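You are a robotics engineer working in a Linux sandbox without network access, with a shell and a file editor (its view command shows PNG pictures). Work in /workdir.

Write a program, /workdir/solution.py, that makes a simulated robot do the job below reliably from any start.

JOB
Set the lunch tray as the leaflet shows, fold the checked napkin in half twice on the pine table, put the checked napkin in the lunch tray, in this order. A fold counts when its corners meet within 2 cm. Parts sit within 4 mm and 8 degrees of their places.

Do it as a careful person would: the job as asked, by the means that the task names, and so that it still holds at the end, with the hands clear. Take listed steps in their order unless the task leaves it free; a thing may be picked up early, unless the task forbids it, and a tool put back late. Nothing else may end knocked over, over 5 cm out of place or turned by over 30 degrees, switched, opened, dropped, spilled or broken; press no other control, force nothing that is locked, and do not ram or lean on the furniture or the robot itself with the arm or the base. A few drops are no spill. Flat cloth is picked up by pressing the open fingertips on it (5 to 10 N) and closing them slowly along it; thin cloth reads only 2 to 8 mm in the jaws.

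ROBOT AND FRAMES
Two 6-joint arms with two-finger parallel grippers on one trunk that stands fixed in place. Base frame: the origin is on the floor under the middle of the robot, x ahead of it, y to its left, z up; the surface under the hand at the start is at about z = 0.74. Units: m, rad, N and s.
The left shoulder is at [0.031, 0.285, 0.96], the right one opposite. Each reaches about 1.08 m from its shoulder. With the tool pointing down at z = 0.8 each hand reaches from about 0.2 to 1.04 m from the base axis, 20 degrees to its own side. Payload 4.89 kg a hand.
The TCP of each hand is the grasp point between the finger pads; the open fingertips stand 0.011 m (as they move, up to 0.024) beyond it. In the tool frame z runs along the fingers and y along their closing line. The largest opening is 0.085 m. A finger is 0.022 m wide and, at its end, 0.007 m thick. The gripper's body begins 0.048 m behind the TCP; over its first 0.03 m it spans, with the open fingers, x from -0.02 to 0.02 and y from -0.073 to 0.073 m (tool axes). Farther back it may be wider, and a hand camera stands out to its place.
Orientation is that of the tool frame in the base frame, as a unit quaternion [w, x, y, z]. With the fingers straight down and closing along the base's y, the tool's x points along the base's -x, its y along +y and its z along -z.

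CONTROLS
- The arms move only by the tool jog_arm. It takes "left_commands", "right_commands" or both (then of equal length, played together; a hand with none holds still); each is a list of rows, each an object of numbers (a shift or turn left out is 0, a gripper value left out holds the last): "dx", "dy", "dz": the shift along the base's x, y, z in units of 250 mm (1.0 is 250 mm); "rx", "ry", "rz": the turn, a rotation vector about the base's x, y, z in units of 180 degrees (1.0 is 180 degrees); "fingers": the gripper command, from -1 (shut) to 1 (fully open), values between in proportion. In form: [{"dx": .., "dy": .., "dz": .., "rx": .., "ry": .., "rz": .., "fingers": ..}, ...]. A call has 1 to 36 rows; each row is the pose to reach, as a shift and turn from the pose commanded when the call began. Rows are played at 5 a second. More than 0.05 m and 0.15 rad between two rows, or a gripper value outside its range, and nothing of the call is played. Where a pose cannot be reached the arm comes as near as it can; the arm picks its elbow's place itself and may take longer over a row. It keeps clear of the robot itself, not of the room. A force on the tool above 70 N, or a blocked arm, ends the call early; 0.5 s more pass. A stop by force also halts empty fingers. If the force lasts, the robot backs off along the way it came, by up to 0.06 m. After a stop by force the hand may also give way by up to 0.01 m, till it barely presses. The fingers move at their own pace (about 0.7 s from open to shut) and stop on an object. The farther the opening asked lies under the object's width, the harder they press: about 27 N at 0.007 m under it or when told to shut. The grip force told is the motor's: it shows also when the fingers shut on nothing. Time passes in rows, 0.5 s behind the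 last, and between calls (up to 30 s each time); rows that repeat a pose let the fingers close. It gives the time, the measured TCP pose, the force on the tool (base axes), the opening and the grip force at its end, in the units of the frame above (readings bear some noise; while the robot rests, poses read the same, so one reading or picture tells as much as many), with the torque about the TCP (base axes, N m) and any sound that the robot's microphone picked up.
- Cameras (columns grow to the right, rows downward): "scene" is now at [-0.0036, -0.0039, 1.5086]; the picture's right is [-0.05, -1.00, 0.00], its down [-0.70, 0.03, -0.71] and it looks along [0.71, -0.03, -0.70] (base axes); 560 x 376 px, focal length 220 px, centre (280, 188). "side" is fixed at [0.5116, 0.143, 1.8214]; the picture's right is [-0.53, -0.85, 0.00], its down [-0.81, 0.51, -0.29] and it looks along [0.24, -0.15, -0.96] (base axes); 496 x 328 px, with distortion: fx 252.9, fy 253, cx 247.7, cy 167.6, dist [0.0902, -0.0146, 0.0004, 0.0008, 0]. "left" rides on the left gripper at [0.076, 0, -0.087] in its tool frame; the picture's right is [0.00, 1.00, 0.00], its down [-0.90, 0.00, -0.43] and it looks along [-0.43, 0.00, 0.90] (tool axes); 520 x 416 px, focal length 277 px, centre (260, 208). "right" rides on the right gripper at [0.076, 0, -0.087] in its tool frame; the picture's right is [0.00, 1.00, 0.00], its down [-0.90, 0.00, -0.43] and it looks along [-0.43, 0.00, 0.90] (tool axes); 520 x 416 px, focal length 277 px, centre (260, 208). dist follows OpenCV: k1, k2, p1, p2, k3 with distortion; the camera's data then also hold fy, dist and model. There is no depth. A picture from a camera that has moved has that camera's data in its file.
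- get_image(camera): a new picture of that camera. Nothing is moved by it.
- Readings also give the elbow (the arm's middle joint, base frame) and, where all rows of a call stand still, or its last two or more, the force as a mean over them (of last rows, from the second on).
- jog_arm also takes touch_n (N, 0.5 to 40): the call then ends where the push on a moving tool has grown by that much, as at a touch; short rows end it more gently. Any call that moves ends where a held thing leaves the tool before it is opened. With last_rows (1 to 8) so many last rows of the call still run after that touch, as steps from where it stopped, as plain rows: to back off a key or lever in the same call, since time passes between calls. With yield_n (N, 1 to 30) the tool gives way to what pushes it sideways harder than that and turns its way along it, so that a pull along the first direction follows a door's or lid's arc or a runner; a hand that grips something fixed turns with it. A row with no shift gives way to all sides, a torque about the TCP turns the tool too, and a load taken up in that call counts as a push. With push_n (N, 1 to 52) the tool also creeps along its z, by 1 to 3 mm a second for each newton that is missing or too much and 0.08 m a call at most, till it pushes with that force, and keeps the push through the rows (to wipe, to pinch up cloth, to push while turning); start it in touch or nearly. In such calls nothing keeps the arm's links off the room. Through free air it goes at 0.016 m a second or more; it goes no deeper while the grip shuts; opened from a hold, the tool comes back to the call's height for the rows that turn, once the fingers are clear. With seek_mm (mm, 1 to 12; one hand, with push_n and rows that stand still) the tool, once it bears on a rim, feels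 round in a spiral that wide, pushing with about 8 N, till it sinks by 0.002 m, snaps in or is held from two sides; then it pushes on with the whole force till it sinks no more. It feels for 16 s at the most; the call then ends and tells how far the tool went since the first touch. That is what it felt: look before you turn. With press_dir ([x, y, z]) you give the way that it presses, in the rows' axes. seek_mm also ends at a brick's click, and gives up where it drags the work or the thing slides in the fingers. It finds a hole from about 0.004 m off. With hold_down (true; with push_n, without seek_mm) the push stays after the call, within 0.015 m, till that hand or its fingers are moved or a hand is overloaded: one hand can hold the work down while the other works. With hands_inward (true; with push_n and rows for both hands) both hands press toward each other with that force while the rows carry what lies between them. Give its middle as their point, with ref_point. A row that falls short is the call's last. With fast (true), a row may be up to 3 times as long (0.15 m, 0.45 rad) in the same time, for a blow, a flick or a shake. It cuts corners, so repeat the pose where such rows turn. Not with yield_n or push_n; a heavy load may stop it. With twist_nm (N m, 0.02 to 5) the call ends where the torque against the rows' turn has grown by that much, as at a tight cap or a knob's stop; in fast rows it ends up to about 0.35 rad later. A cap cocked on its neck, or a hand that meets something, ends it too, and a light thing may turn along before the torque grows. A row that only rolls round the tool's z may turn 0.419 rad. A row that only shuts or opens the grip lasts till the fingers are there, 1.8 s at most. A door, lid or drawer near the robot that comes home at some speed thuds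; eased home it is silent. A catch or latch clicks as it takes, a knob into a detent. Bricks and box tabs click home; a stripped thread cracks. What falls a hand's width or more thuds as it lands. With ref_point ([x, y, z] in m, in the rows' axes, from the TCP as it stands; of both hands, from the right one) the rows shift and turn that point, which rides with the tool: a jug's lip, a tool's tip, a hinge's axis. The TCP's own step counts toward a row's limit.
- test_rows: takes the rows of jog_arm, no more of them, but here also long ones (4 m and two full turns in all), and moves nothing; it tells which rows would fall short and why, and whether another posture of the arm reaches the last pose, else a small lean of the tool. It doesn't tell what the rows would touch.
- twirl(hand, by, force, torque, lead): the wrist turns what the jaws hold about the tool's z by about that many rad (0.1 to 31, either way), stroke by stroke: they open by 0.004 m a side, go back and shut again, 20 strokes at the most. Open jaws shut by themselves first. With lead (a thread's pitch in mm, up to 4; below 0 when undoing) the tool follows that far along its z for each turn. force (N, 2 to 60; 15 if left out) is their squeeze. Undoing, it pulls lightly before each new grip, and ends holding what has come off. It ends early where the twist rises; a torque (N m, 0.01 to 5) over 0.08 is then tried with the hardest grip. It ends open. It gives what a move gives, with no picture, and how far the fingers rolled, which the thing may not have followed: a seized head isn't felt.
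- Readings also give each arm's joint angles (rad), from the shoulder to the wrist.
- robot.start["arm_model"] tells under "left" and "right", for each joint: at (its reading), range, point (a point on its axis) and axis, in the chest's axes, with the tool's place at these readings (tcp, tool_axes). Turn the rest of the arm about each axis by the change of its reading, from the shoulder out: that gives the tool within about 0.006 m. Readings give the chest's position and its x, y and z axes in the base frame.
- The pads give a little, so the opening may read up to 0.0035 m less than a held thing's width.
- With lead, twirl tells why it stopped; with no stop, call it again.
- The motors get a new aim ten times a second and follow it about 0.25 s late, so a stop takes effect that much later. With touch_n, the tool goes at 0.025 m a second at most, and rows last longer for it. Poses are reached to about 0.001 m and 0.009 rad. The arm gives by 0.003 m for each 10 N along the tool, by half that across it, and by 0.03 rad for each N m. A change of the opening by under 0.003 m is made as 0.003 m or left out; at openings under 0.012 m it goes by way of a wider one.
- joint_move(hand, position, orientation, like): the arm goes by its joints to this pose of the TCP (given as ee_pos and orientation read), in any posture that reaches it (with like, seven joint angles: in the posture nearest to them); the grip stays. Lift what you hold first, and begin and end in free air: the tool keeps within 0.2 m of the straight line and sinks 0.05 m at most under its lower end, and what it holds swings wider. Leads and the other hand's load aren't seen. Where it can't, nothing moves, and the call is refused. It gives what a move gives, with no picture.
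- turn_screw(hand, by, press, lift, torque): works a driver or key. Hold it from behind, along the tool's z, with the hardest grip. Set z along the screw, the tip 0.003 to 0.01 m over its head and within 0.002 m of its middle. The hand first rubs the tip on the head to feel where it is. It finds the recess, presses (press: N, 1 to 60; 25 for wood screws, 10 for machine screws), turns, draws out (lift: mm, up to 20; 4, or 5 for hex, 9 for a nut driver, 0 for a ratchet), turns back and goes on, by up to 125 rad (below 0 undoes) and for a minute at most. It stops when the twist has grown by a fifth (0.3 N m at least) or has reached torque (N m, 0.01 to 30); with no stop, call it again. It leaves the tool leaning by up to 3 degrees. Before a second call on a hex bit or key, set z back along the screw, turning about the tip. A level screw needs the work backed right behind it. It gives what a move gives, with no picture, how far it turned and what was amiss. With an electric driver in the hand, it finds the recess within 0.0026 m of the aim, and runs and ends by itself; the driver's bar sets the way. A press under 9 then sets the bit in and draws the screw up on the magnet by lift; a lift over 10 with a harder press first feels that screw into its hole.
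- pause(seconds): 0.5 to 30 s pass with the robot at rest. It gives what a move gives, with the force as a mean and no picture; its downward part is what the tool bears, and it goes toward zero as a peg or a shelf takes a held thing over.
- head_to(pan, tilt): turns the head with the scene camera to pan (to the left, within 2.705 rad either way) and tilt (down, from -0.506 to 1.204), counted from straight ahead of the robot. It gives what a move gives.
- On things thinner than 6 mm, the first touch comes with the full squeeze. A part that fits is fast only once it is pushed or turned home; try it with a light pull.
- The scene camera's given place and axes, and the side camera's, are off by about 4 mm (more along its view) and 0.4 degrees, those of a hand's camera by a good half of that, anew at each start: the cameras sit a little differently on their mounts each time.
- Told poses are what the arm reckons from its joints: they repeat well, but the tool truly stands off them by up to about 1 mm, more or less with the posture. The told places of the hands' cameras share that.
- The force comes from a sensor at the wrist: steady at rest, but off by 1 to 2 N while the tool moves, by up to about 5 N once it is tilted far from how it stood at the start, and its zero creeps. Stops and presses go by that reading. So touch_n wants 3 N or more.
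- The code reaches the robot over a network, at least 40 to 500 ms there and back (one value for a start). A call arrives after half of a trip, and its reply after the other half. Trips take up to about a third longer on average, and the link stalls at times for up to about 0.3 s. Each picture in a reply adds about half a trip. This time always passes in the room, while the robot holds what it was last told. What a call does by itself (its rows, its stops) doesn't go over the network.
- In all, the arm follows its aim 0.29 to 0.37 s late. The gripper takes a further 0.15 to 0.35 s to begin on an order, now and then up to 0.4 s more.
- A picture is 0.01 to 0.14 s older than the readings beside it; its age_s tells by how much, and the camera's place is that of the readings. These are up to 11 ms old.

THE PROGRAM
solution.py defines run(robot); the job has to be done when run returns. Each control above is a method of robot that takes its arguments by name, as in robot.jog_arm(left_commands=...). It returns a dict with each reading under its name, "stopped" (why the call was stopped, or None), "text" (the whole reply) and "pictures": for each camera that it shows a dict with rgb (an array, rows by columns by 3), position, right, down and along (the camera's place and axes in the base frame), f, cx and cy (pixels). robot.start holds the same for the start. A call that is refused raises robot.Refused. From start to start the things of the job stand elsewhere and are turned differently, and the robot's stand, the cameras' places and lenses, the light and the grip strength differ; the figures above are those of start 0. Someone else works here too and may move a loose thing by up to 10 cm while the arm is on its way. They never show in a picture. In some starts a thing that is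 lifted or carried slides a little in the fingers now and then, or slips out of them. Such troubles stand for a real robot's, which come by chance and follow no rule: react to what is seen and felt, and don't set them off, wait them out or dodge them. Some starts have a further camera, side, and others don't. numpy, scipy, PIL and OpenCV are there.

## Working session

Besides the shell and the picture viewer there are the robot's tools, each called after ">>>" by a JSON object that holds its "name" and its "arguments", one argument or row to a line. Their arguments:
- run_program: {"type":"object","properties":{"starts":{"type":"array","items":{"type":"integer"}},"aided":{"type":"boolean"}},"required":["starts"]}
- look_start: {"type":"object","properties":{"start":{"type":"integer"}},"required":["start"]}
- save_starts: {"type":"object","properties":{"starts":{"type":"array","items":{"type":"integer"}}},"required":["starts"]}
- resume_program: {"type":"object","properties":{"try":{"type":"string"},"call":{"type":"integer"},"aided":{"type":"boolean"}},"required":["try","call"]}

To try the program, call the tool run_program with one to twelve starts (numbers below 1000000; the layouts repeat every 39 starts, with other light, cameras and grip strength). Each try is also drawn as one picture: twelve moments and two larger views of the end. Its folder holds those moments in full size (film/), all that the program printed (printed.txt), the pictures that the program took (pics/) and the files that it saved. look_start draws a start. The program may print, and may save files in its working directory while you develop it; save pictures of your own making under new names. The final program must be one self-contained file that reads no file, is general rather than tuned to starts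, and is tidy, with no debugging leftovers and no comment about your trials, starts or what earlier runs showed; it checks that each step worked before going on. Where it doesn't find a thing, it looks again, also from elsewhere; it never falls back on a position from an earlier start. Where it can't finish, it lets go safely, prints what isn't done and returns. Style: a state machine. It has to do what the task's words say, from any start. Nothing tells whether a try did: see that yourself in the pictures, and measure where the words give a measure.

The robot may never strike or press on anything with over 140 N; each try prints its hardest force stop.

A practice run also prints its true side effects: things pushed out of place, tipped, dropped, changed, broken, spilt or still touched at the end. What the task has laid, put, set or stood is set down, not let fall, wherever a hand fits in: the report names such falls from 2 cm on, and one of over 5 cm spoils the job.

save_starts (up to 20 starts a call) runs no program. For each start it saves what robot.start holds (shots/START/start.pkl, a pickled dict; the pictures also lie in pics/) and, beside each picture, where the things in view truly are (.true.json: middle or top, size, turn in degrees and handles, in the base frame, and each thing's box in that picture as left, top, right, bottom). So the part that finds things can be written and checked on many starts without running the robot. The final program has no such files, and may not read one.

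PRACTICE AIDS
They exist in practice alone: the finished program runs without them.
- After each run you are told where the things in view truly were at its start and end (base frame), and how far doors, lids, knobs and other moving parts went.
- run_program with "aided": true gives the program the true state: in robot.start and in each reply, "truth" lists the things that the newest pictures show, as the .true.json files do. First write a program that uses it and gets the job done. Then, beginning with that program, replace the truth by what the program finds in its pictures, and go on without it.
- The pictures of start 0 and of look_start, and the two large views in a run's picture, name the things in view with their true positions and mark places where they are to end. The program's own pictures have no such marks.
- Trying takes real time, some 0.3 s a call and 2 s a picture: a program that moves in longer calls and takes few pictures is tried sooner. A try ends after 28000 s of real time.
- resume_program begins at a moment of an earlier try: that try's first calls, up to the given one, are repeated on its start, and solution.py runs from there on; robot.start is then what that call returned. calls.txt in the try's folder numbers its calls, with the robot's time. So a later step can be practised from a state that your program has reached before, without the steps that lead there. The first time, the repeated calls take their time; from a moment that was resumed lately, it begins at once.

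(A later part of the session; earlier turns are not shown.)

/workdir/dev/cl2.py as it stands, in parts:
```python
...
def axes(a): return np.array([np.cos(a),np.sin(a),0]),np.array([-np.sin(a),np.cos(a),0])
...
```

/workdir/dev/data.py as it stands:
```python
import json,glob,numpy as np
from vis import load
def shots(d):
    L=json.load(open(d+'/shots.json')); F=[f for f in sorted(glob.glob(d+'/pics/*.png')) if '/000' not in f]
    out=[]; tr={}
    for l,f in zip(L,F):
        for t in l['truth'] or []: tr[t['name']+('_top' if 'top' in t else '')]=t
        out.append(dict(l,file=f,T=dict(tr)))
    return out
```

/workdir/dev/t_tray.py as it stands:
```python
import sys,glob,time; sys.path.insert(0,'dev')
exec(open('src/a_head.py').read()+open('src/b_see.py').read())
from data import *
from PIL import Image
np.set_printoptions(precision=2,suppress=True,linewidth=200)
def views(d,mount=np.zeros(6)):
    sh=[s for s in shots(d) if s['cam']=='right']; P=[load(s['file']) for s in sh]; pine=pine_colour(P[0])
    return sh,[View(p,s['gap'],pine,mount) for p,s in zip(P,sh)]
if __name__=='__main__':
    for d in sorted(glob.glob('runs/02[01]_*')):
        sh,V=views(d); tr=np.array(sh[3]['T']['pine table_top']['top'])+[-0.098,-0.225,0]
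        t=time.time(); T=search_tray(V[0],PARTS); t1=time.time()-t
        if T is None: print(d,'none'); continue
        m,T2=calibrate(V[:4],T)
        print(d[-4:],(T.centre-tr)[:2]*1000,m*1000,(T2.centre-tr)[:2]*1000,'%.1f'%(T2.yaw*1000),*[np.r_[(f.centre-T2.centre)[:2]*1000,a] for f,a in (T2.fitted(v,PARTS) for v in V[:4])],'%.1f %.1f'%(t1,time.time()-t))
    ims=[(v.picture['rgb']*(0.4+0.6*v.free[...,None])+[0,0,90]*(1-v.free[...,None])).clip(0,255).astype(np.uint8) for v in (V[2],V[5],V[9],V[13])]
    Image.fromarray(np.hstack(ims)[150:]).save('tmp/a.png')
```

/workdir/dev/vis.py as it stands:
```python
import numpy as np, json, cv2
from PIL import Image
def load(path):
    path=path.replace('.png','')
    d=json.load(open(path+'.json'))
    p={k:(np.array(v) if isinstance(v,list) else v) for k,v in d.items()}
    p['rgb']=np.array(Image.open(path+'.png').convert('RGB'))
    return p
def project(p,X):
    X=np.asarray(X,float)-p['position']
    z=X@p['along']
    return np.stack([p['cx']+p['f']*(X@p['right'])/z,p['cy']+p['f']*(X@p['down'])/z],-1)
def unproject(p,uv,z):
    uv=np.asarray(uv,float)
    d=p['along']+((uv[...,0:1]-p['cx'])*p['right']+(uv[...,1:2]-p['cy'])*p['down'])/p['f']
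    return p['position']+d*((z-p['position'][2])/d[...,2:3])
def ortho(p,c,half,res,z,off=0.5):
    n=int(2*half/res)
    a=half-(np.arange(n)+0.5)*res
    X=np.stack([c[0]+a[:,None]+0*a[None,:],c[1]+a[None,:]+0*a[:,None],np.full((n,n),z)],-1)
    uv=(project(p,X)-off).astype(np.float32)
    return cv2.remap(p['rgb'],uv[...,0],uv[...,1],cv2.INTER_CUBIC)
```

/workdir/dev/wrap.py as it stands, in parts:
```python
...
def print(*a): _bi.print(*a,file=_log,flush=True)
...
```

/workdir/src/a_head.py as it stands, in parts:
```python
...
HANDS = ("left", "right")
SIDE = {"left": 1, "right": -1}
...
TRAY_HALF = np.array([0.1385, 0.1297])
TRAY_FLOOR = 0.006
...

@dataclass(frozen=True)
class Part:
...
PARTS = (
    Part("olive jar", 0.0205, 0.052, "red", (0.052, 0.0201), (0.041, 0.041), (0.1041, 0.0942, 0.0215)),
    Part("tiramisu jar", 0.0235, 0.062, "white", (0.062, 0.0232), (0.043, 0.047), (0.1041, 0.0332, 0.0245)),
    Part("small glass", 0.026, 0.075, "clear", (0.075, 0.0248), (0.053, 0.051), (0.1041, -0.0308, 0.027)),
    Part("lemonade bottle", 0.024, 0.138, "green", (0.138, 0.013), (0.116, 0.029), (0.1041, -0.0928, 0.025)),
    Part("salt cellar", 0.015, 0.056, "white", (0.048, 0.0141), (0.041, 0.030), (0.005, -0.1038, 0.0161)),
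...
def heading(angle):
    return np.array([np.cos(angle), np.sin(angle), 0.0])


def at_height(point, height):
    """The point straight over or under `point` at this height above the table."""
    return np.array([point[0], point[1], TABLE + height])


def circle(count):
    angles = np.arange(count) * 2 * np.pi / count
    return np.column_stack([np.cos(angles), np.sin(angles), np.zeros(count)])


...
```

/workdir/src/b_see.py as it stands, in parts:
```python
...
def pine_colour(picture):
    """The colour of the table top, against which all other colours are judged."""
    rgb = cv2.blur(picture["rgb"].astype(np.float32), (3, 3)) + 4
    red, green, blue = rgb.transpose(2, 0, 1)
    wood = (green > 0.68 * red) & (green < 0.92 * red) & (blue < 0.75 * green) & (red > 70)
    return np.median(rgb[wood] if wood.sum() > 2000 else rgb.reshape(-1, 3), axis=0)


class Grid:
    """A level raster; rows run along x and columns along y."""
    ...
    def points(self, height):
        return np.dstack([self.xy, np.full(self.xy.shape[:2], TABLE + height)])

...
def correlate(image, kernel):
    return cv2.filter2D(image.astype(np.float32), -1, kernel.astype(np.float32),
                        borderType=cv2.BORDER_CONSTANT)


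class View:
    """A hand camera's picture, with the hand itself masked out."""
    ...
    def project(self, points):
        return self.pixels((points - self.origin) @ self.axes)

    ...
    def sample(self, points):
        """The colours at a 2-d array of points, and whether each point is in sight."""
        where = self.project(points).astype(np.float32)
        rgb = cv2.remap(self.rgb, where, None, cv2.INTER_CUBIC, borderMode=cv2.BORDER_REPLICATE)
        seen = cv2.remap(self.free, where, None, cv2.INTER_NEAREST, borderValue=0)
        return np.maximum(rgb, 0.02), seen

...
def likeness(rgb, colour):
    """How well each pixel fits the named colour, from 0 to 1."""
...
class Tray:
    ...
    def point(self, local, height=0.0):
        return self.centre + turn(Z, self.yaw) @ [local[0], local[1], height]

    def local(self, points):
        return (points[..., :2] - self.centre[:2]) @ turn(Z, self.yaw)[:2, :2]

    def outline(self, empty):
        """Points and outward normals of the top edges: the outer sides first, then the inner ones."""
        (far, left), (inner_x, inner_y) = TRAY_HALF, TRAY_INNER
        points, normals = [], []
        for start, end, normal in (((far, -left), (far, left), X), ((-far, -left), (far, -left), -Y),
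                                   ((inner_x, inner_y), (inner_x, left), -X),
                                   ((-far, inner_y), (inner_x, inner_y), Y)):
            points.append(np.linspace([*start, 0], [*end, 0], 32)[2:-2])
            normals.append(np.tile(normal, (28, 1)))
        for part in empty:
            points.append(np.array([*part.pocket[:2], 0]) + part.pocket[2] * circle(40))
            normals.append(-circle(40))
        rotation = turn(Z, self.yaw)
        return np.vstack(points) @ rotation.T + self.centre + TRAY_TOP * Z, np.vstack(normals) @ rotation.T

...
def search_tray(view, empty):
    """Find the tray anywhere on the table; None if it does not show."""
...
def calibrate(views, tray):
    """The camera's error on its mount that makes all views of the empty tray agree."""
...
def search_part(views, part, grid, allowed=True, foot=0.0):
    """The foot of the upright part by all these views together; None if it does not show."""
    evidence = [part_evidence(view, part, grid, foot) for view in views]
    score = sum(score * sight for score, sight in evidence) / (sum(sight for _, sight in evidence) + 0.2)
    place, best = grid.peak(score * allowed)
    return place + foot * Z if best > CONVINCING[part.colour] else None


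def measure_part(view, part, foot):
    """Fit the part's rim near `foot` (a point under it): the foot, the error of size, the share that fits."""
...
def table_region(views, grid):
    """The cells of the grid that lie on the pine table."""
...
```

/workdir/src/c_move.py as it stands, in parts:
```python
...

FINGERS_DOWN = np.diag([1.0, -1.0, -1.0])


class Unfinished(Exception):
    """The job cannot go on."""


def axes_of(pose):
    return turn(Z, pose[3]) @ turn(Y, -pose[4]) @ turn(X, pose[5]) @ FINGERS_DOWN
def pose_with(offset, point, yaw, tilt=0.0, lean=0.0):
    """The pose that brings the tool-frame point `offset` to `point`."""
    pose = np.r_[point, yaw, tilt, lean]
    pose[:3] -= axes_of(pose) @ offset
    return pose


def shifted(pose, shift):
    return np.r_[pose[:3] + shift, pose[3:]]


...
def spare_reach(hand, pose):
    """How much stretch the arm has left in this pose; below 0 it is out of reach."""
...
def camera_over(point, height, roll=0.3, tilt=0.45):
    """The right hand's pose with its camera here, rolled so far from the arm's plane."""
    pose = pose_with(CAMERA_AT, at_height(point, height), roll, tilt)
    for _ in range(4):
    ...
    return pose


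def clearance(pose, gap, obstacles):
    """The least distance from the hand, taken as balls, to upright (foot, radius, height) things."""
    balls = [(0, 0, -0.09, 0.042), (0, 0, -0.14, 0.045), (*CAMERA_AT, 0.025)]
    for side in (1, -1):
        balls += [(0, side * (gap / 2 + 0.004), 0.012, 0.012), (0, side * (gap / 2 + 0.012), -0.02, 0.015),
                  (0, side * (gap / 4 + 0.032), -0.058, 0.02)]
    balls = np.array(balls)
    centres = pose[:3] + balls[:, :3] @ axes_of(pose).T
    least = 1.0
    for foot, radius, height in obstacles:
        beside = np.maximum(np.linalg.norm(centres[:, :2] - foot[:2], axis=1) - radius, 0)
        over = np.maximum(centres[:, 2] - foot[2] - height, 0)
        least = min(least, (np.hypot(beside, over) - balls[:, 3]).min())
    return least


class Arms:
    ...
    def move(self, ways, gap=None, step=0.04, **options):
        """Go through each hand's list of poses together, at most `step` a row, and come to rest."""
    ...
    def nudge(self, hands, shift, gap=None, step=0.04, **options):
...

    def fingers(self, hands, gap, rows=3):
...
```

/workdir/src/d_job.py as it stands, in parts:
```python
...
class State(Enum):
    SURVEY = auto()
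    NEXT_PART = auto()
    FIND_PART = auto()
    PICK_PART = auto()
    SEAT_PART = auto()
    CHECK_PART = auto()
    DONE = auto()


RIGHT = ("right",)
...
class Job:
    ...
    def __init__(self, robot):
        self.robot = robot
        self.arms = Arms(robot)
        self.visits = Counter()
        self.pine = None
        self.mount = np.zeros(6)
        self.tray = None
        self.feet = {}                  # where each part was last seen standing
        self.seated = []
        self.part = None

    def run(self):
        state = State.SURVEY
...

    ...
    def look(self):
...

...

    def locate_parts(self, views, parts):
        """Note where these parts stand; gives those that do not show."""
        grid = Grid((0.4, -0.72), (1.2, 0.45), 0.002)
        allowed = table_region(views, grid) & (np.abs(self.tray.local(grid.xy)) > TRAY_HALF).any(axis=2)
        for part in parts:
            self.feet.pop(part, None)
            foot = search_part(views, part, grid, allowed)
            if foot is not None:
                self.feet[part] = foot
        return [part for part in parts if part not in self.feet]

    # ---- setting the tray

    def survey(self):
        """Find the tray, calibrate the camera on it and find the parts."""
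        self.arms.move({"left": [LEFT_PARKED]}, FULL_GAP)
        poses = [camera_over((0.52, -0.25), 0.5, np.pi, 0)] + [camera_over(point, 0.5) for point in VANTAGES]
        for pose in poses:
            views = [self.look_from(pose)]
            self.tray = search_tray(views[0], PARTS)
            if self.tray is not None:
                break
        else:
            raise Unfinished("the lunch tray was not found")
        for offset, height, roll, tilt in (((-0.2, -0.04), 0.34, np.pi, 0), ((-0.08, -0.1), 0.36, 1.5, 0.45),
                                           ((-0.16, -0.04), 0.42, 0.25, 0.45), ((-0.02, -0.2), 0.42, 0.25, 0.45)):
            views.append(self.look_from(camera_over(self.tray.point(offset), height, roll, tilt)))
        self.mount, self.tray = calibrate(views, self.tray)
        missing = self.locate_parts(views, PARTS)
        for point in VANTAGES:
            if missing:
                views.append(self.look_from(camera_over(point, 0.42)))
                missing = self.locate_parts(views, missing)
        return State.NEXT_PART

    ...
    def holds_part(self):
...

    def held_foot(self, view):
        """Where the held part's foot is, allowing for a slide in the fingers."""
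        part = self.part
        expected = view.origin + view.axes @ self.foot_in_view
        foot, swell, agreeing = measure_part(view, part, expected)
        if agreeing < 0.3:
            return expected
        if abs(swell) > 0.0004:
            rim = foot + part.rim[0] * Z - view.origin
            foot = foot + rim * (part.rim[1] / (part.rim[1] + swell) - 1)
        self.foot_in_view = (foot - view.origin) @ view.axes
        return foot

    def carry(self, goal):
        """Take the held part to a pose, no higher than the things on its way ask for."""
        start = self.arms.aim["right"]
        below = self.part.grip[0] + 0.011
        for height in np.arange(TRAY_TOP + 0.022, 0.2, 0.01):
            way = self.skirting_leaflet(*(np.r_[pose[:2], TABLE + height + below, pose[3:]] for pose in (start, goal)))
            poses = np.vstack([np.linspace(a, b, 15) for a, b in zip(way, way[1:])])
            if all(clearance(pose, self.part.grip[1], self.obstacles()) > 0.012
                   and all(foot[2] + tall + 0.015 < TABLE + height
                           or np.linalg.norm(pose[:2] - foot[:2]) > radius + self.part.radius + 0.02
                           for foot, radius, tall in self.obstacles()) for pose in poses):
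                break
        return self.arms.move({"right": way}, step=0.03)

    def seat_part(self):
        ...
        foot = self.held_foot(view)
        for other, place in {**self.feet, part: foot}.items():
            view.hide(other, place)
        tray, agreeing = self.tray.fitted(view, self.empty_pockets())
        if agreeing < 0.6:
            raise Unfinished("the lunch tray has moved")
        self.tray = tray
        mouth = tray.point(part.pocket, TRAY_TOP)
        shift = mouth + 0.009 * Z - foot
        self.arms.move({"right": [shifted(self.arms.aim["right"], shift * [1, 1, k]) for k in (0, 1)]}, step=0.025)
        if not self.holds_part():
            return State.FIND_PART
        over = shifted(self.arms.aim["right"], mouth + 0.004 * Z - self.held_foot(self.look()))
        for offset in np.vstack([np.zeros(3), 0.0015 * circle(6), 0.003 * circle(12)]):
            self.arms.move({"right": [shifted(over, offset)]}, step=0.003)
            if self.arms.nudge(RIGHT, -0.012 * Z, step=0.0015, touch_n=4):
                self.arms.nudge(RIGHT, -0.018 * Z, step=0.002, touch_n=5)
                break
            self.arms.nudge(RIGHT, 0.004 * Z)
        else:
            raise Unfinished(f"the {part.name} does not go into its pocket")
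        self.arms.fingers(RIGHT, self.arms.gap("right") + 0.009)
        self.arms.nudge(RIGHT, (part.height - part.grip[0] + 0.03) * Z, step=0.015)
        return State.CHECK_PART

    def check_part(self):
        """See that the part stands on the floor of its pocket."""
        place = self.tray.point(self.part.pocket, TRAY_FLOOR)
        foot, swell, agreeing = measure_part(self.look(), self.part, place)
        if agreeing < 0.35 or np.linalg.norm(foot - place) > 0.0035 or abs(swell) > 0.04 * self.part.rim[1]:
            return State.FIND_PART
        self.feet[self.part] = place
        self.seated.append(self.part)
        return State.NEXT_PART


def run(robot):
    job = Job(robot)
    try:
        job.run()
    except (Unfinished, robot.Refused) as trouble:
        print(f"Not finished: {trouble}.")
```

```bash
cd /workdir; cat > dev/t_slide.py <<'E'
exec(open('dev/t_tray.py').read().split("if __name__")[0])
for d in sorted(glob.glob(sys.argv[1])):
    sh=shots(d); out=[]
    for s in sh:
        st,_,n=s['tag'].partition(' ')
        if st not in('PICK_PART','SEAT_PART') or n not in s['T']: continue
        p=load(s['file']); A=np.column_stack([p['right'],p['down'],p['along']]); t=s['T'][n]
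        q=(np.array(t['centre'])-p['position'])@A*1000
        if st=='PICK_PART': q0=q; out.append('|') if out and out[-1]!='|' else 0
        else: out.append('%s%s t%d'%(n[:2],(q-q0).round().astype(int).tolist(),t['tilt']))
    print(d[-4:],*out)
E
python3 dev/t_slide.py 'runs/022*'; grep -c "step" /dev/null; grep -h "STOP" runs/022*/log.txt | grep -v "changed by" | cut -c1-200; for d in runs/022*; do grep -A16 "STATE SEAT" $d/log.txt | grep -c "'touch_n': 4"; done | tr '\n' ' '
```

```text
1012 ol[0, 1, 0] t0 ol[0, 1, 0] t0 | ti[0, 0, 1] t0 ti[0, 0, 1] t0 | sm[-2, 0, 0] t0 sm[-1, 0, -1] t0 | le[0, 1, 0] t0 le[0, 0, 0] t0 | sa[1, 0, 4] t1 sa[0, 1, 4] t1
1031 ol[-1, 0, 0] t0 ol[-1, 0, 1] t0 | ti[0, 0, 0] t0 ti[0, 0, 0] t0 | sm[-1, 0, -1] t0 sm[-1, 0, 0] t0 | le[-1, 0, 1] t0 le[-2, 0, 0] t0 | sa[0, 0, 0] t0 sa[1, 0, 0] t0
1040
1041 ol[0, 0, 0] t0 ol[-1, 0, 0] t0 | ti[1, 0, -1] t0 ti[0, 0, -1] t0 | sm[2, 1, -1] t0 sm[2, 1, -1] t0 | le[1, 0, 0] t0 le[1, 0, 0] t0 | sa[-1, 0, 0] t0 sa[0, -1, 0] t0
1043 ol[0, 0, -1] t0 ol[-1, 0, 0] t0 | ti[-1, 0, 0] t0 ti[-1, -1, 0] t0 | sm[-2, -1, -1] t0 sm[-1, 0, 0] t0 | le[0, 0, 0] t0 le[0, 0, 0] t0 | sa[-1, -1, 0] t1 sa[-1, -1, 0] t1
1044 ol[-2, -1, 0] t0 ol[-1, 0, 0] t0 | ti[-1, 0, 0] t0 ti[-2, 1, 1] t0 | sm[2, 1, 0] t0 sm[1, 0, 0] t0 | le[0, 0, 0] t0 le[0, -1, 0] t0 | sa[0, -1, 0] t0 sa[0, 0, 0] t0
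1045 ol[-1, 0, 0] t0 ol[-1, 0, 0] t0 | ti[0, 0, 0] t0 ti[0, 0, 0] t0 | sm[-2, 0, 0] t0 sm[-2, 0, -1] t0 | le[-1, 0, 1] t0 le[0, 0, 1] t0 | sa[0, 1, 0] t0 sa[0, 1, 0] t0
1046 ol[0, 0, 0] t0 ol[0, 0, 0] t0 | ti[1, -1, 4] t0 ti[2, -1, 4] t0 | sm[2, -1, -1] t0 sm[2, -1, 0] t0 | le[1, -1, 0] t0 le[1, -1, 0] t0 | sa[1, 0, 0] t1 sa[2, -1, 0] t1 | pe[1, 1, 0] t0 pe[1, 1, 0] t0
0
  #29 t66 r15 [0.8076, -0.1493, 0.8413] F[-1.0, 0.0, -0.5] g0.0000  STOP stopped in row 10 (right hand): the held thing left the tool; the commanded pose is now th
5 5 0 5 5 5 6 6 
```

```bash
cd /workdir; python3 - <<'E'
s=open('src/d_job.py').read()
def rep(a,b):
    global s
    assert a in s,a; s=s.replace(a,b)
def between(a,b,new):
    global s
    i=s.index(a); j=s.index(b,i); s=s[:i]+new+s[j:]
between('    def locate_parts','    # ---- setting','''    def locate_parts(self, views, parts):
        """Note where these parts stand, on the table or in the tray; gives those that do not show."""
        grid = Grid((0.4, -0.72), (1.2, 0.45), 0.002)
        allowed = table_region(views, grid)
        for part in self.seated:
            allowed &= np.linalg.norm(grid.xy - self.feet[part][:2], axis=2) > part.radius + 0.01
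        for part in parts:
            self.feet.pop(part, None)
            foot = search_part(views, part, grid, allowed, TRAY_FLOOR / 2)
            if foot is not None:
                self.feet[part] = at_height(foot, self.tray.ground(foot))
        return [part for part in parts if part not in self.feet]

''')
between('    def held_foot','    def carry','''    def held_foot(self, view):
        """Where the held part's foot is: as gripped, and centred by the fingers."""
        expected = view.origin + view.axes @ self.foot_in_view
        foot, _, agreeing = measure_part(view, self.part, expected)
        across = view.axes[:, 0]
        return expected + across * ((foot - expected) @ across if agreeing > 0.25 else 0)

''')
between('        shift = mouth + 0.009','        self.arms.fingers(RIGHT, self.arms.gap','''        shift = mouth + 0.014 * Z - foot
        self.arms.move({"right": [shifted(self.arms.aim["right"], shift * [1, 1, k]) for k in (0, 1)]}, step=0.025)
        if not self.holds_part():
            return State.FIND_PART
        level = shifted(self.arms.aim["right"], mouth - self.held_foot(self.look()))
        rise = 0.011
        for offset in np.vstack([np.zeros(3), 0.0015 * circle(6), 0.003 * circle(12)]):
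            self.arms.move({"right": [shifted(level, offset + rise * Z)]}, step=0.003)
            self.arms.nudge(RIGHT, -(rise + 0.027) * Z, step=0.0017, touch_n=4)
            rise = self.arms.aim["right"][2] - level[2] + 0.004
            if rise < -0.002 or not self.holds_part():
                break
            self.arms.nudge(RIGHT, 0.004 * Z)
        else:
            raise Unfinished(f"the {part.name} does not go into its pocket")
''')
rep('abs(swell) > 0.04 * self.part.rim[1]','abs(swell) > 0.09 * self.part.rim[1]')
rep('''            self.part = None
            return State.DONE''','''            self.part = None
            return State.FIND_NAPKIN''')
rep('''    DONE = auto()''','''    FIND_NAPKIN = auto()
    DRAW_NAPKIN = auto()
    FIRST_FOLD = auto()
    SECOND_FOLD = auto()
    CARRY_NAPKIN = auto()
    CHECK_NAPKIN = auto()
    DONE = auto()''')
rep('''        missing = self.locate_parts(views, PARTS)
''','''        self.edge = near_edge(views)
        missing = self.locate_parts(views, PARTS)
''')
i=s.index('def run(robot):'); open('src/f_run.py','w').write('\n\n'+s[i:]); s=s[:i].rstrip()+'\n'
open('src/d_job.py','w').write(s)

s=open('src/b_see.py').read()
rep('''    def outline(self, empty):''','''    def ground(self, point):
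        """The height on which a thing stands at this point."""
        return TRAY_FLOOR if (np.abs(self.local(point)) < TRAY_HALF).all() else 0.0

    def outline(self, empty):''')
s+='''

def near_edge(views):
    """The x of the table's near edge, from the views that look down on it from above the table."""
    grid = Grid((0.3, -0.6), (0.85, 0.5), 0.001)
    found = []
    for view in views:
        rgb, seen = view.sample(grid.points(0))
        wood = cv2.blur(likeness(rgb, "pine") * seen, (1, 3))
        step = correlate(wood - (1 - wood) * seen, np.r_[-np.ones(15), 0, np.ones(15)][:, None] / 30)
        edge = grid.xy[step.argmax(axis=0), 0, 0][step.max(axis=0) > 0.85]
        found += list(edge[edge < view.origin[0] - 0.02])
    if len(found) < 50:
        raise Unfinished("the table's edge was not found")
    return float(np.median(found))


def napkin_outline(view, height=0.002):
    """Points round the checked napkin as it shows in this view; None if it does not."""
    grid = Grid((0.35, -0.45), (1.2, 0.75), 0.001)
    rgb, seen = view.sample(grid.points(height))
    red, green, blue = np.moveaxis(np.log(cv2.blur(rgb, (3, 3))), -1, 0)
    undyed = (green - blue < -0.235) & (seen > 0)
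    checks = cv2.morphologyEx((undyed & (red - green > 0.06)).astype(np.uint8), cv2.MORPH_OPEN, np.ones((4, 4)))
    near_checks = cv2.dilate(checks, cv2.getStructuringElement(cv2.MORPH_ELLIPSE, (45, 45))) > 0
    cloth = (undyed & near_checks & ((red - green > -0.02) | (green > -0.25))).astype(np.uint8)
    cloth = cv2.morphologyEx(cv2.morphologyEx(cloth, cv2.MORPH_CLOSE, np.ones((5, 5))), cv2.MORPH_OPEN, np.ones((4, 4)))
    patches = cv2.findContours(cloth, cv2.RETR_EXTERNAL, cv2.CHAIN_APPROX_NONE)[0]
    largest = max(patches, key=cv2.contourArea, default=None)
    if largest is None or cv2.contourArea(largest) < 4000:
        return None
    return grid.points(0)[largest[:, 0, 1], largest[:, 0, 0]]


class Sheet:
    """The napkin's outline, taken as a four-cornered sheet."""

    def __init__(self, outline):
        self.outline = outline
        flat = outline[:, :2].astype(np.float32)
        box = cv2.minAreaRect(flat * 1000)
        self.yaw = (np.radians(box[2]) + np.pi / 4) % (np.pi / 2) - np.pi / 4
        diagonals = [heading(self.yaw + np.pi * k / 4) for k in (3, 5, 7, 1)]
        self.corners = np.array([outline[np.argmax(outline @ diagonal)] for diagonal in diagonals])
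        near_left, near_right, far_right, far_left = self.corners
        self.centre = self.corners.mean(axis=0)
        lengthwise = (far_left + far_right - near_left - near_right) / 2
        self.yaw = np.arctan2(lengthwise[1], lengthwise[0])
        self.length = np.linalg.norm(lengthwise)
        self.width = np.linalg.norm(near_left + far_left - near_right - far_right) / 2
        self.filled = cv2.contourArea(flat * 1000) / (box[1][0] * box[1][1])
'''
open('src/b_see.py','w').write(s)
s=open('src/c_move.py').read()
a='''class Unfinished(Exception):
    """The job cannot go on."""


'''
rep(a,'')
rep('''def clearance(''','''def sighting(target, height):
    """The right hand's pose that shows what lies round this point, from as near overhead as it reaches."""
    towards = np.arctan2(target[1] + 0.42, target[0] - 0.06)
    for back in np.arange(0.09, 0.5, 0.02):
        pose = camera_over(target - back * heading(towards), height, 0.3, 0.45 + np.arctan((back - 0.09) / height))
        if spare_reach("right", pose) > 0.015:
            break
    return pose


def pair(centre, direction, half, height, lean=0.0, alike=False):
    """Both hands' poses, side by side with their fingertips `half` to either side of `centre`.

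    The fingers close along `direction` and lean that way, further where an arm's reach asks for it.
    The cameras are on the outer sides, or both on the right if `alike`.
    """
    poses = {}
    for hand in HANDS:
        tip = at_height(centre, height) + SIDE[hand] * half * heading(direction + np.pi / 2)
        sense = 1 if alike or hand == "right" else -1
        options = [pose_with(FINGERTIP, tip, direction + np.pi + sense * np.pi / 2, 0, sense * (lean + extra))
                   for extra in sorted(np.arange(-0.8, 0.81, 0.02), key=abs)]
        poses[hand] = next((pose for pose in options if spare_reach(hand, pose) > 0.012), options[0])
    return poses


def clearance(''')
rep('''FINGERS_DOWN = np.diag([1.0, -1.0, -1.0])
''','''FINGERS_DOWN = np.diag([1.0, -1.0, -1.0])
FINGERTIP = np.array([0, 0, 0.024])     # the tips of nearly shut fingers, in the tool frame
''')
s+='''
    def together(self, pairs, gap=None, step=0.04, **options):
        return self.move({hand: [poses[hand] for poses in pairs] for hand in HANDS}, gap, step, **options)
'''
open('src/c_move.py','w').write(s)
s=open('src/a_head.py').read()
rep('''@dataclass(frozen=True)''',a+'''@dataclass(frozen=True)''')
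open('src/a_head.py','w').write(s)
E
cat > dev/t_nap.py <<'E'
import sys,glob,time; sys.path.insert(0,'dev')
exec(open('src/a_head.py').read()+open('src/b_see.py').read())
from data import *
from PIL import Image
np.set_printoptions(precision=1,suppress=True,linewidth=200)
def views(d,mount=np.zeros(6)):
    sh=[s for s in shots(d) if s['cam']=='right']; P=[load(s['file']) for s in sh]; pine=pine_colour(P[0])
    return sh,[View(p,s['gap'],pine,mount) for p,s in zip(P,sh)]
def draw(v,o):
    im=v.picture['rgb'].copy()
    if o is not None: cv2.polylines(im,[v.project(o+0.002*Z).round().astype(np.int32)],True,(0,255,255))
    return im
if __name__=='__main__':
    for d in sorted(glob.glob('runs/022_*')):
        sh,V=views(d); T=search_tray(V[0],PARTS); m,T=calibrate(V[:5],T)
        print(d[-4:],'%.1f'%(1000*(near_edge(V[:5])-sh[3]['T']['pine table_top']['top'][0]+0.355)),(T.centre-np.array(sh[3]['T']['pine table_top']['top'])+[0.098,0.225,0])*1000)
    ims=[]
    for d in sorted(glob.glob('runs/020_*')):
        sh,V=views(d); t=time.time(); o=napkin_outline(V[1]); S=Sheet(o); print((S.corners-sh[1]['T']['checked napkin']['own_corners'])[:,:2].ravel()*1000,S.length,S.width,S.filled,time.time()-t); ims.append(draw(V[1],o))
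    Image.fromarray(np.hstack(ims)).save('tmp/a.png')
E
python3 dev/t_nap.py
```

```text
1012 -5.0 [0.7 0.4 0. ]
1031 -5.0 [-0.1  0.4  0. ]
1040 -7.0 [-0.9 -0.7  0. ]
1041 -8.0 [-2.  -0.1  0. ]
1043 -3.0 [1.2 0.1 0. ]
1044 -8.0 [-2.4 -0.5  0. ]
1045 -5.0 [0.4 0.4 0. ]
1046 -5.0 [-0. -1.  0.]
[  2.  -2.   2.   3.  -5.   5. -78.  -4.] 0.279805736181373 0.3164304820967793 0.8792415744387243 0.13281846046447754
[ 187.  -60.    2.    2.   -5.    5.  -20. -152.] 0.23456875324731577 0.2505922983652931 0.7042032410854281 0.11527895927429199
[  -1.   -5.    2.    1.   -5.    6.  -69. -224.] 0.3376151655361474 0.2011094229517853 0.6295451640720695 0.08816266059875488
```

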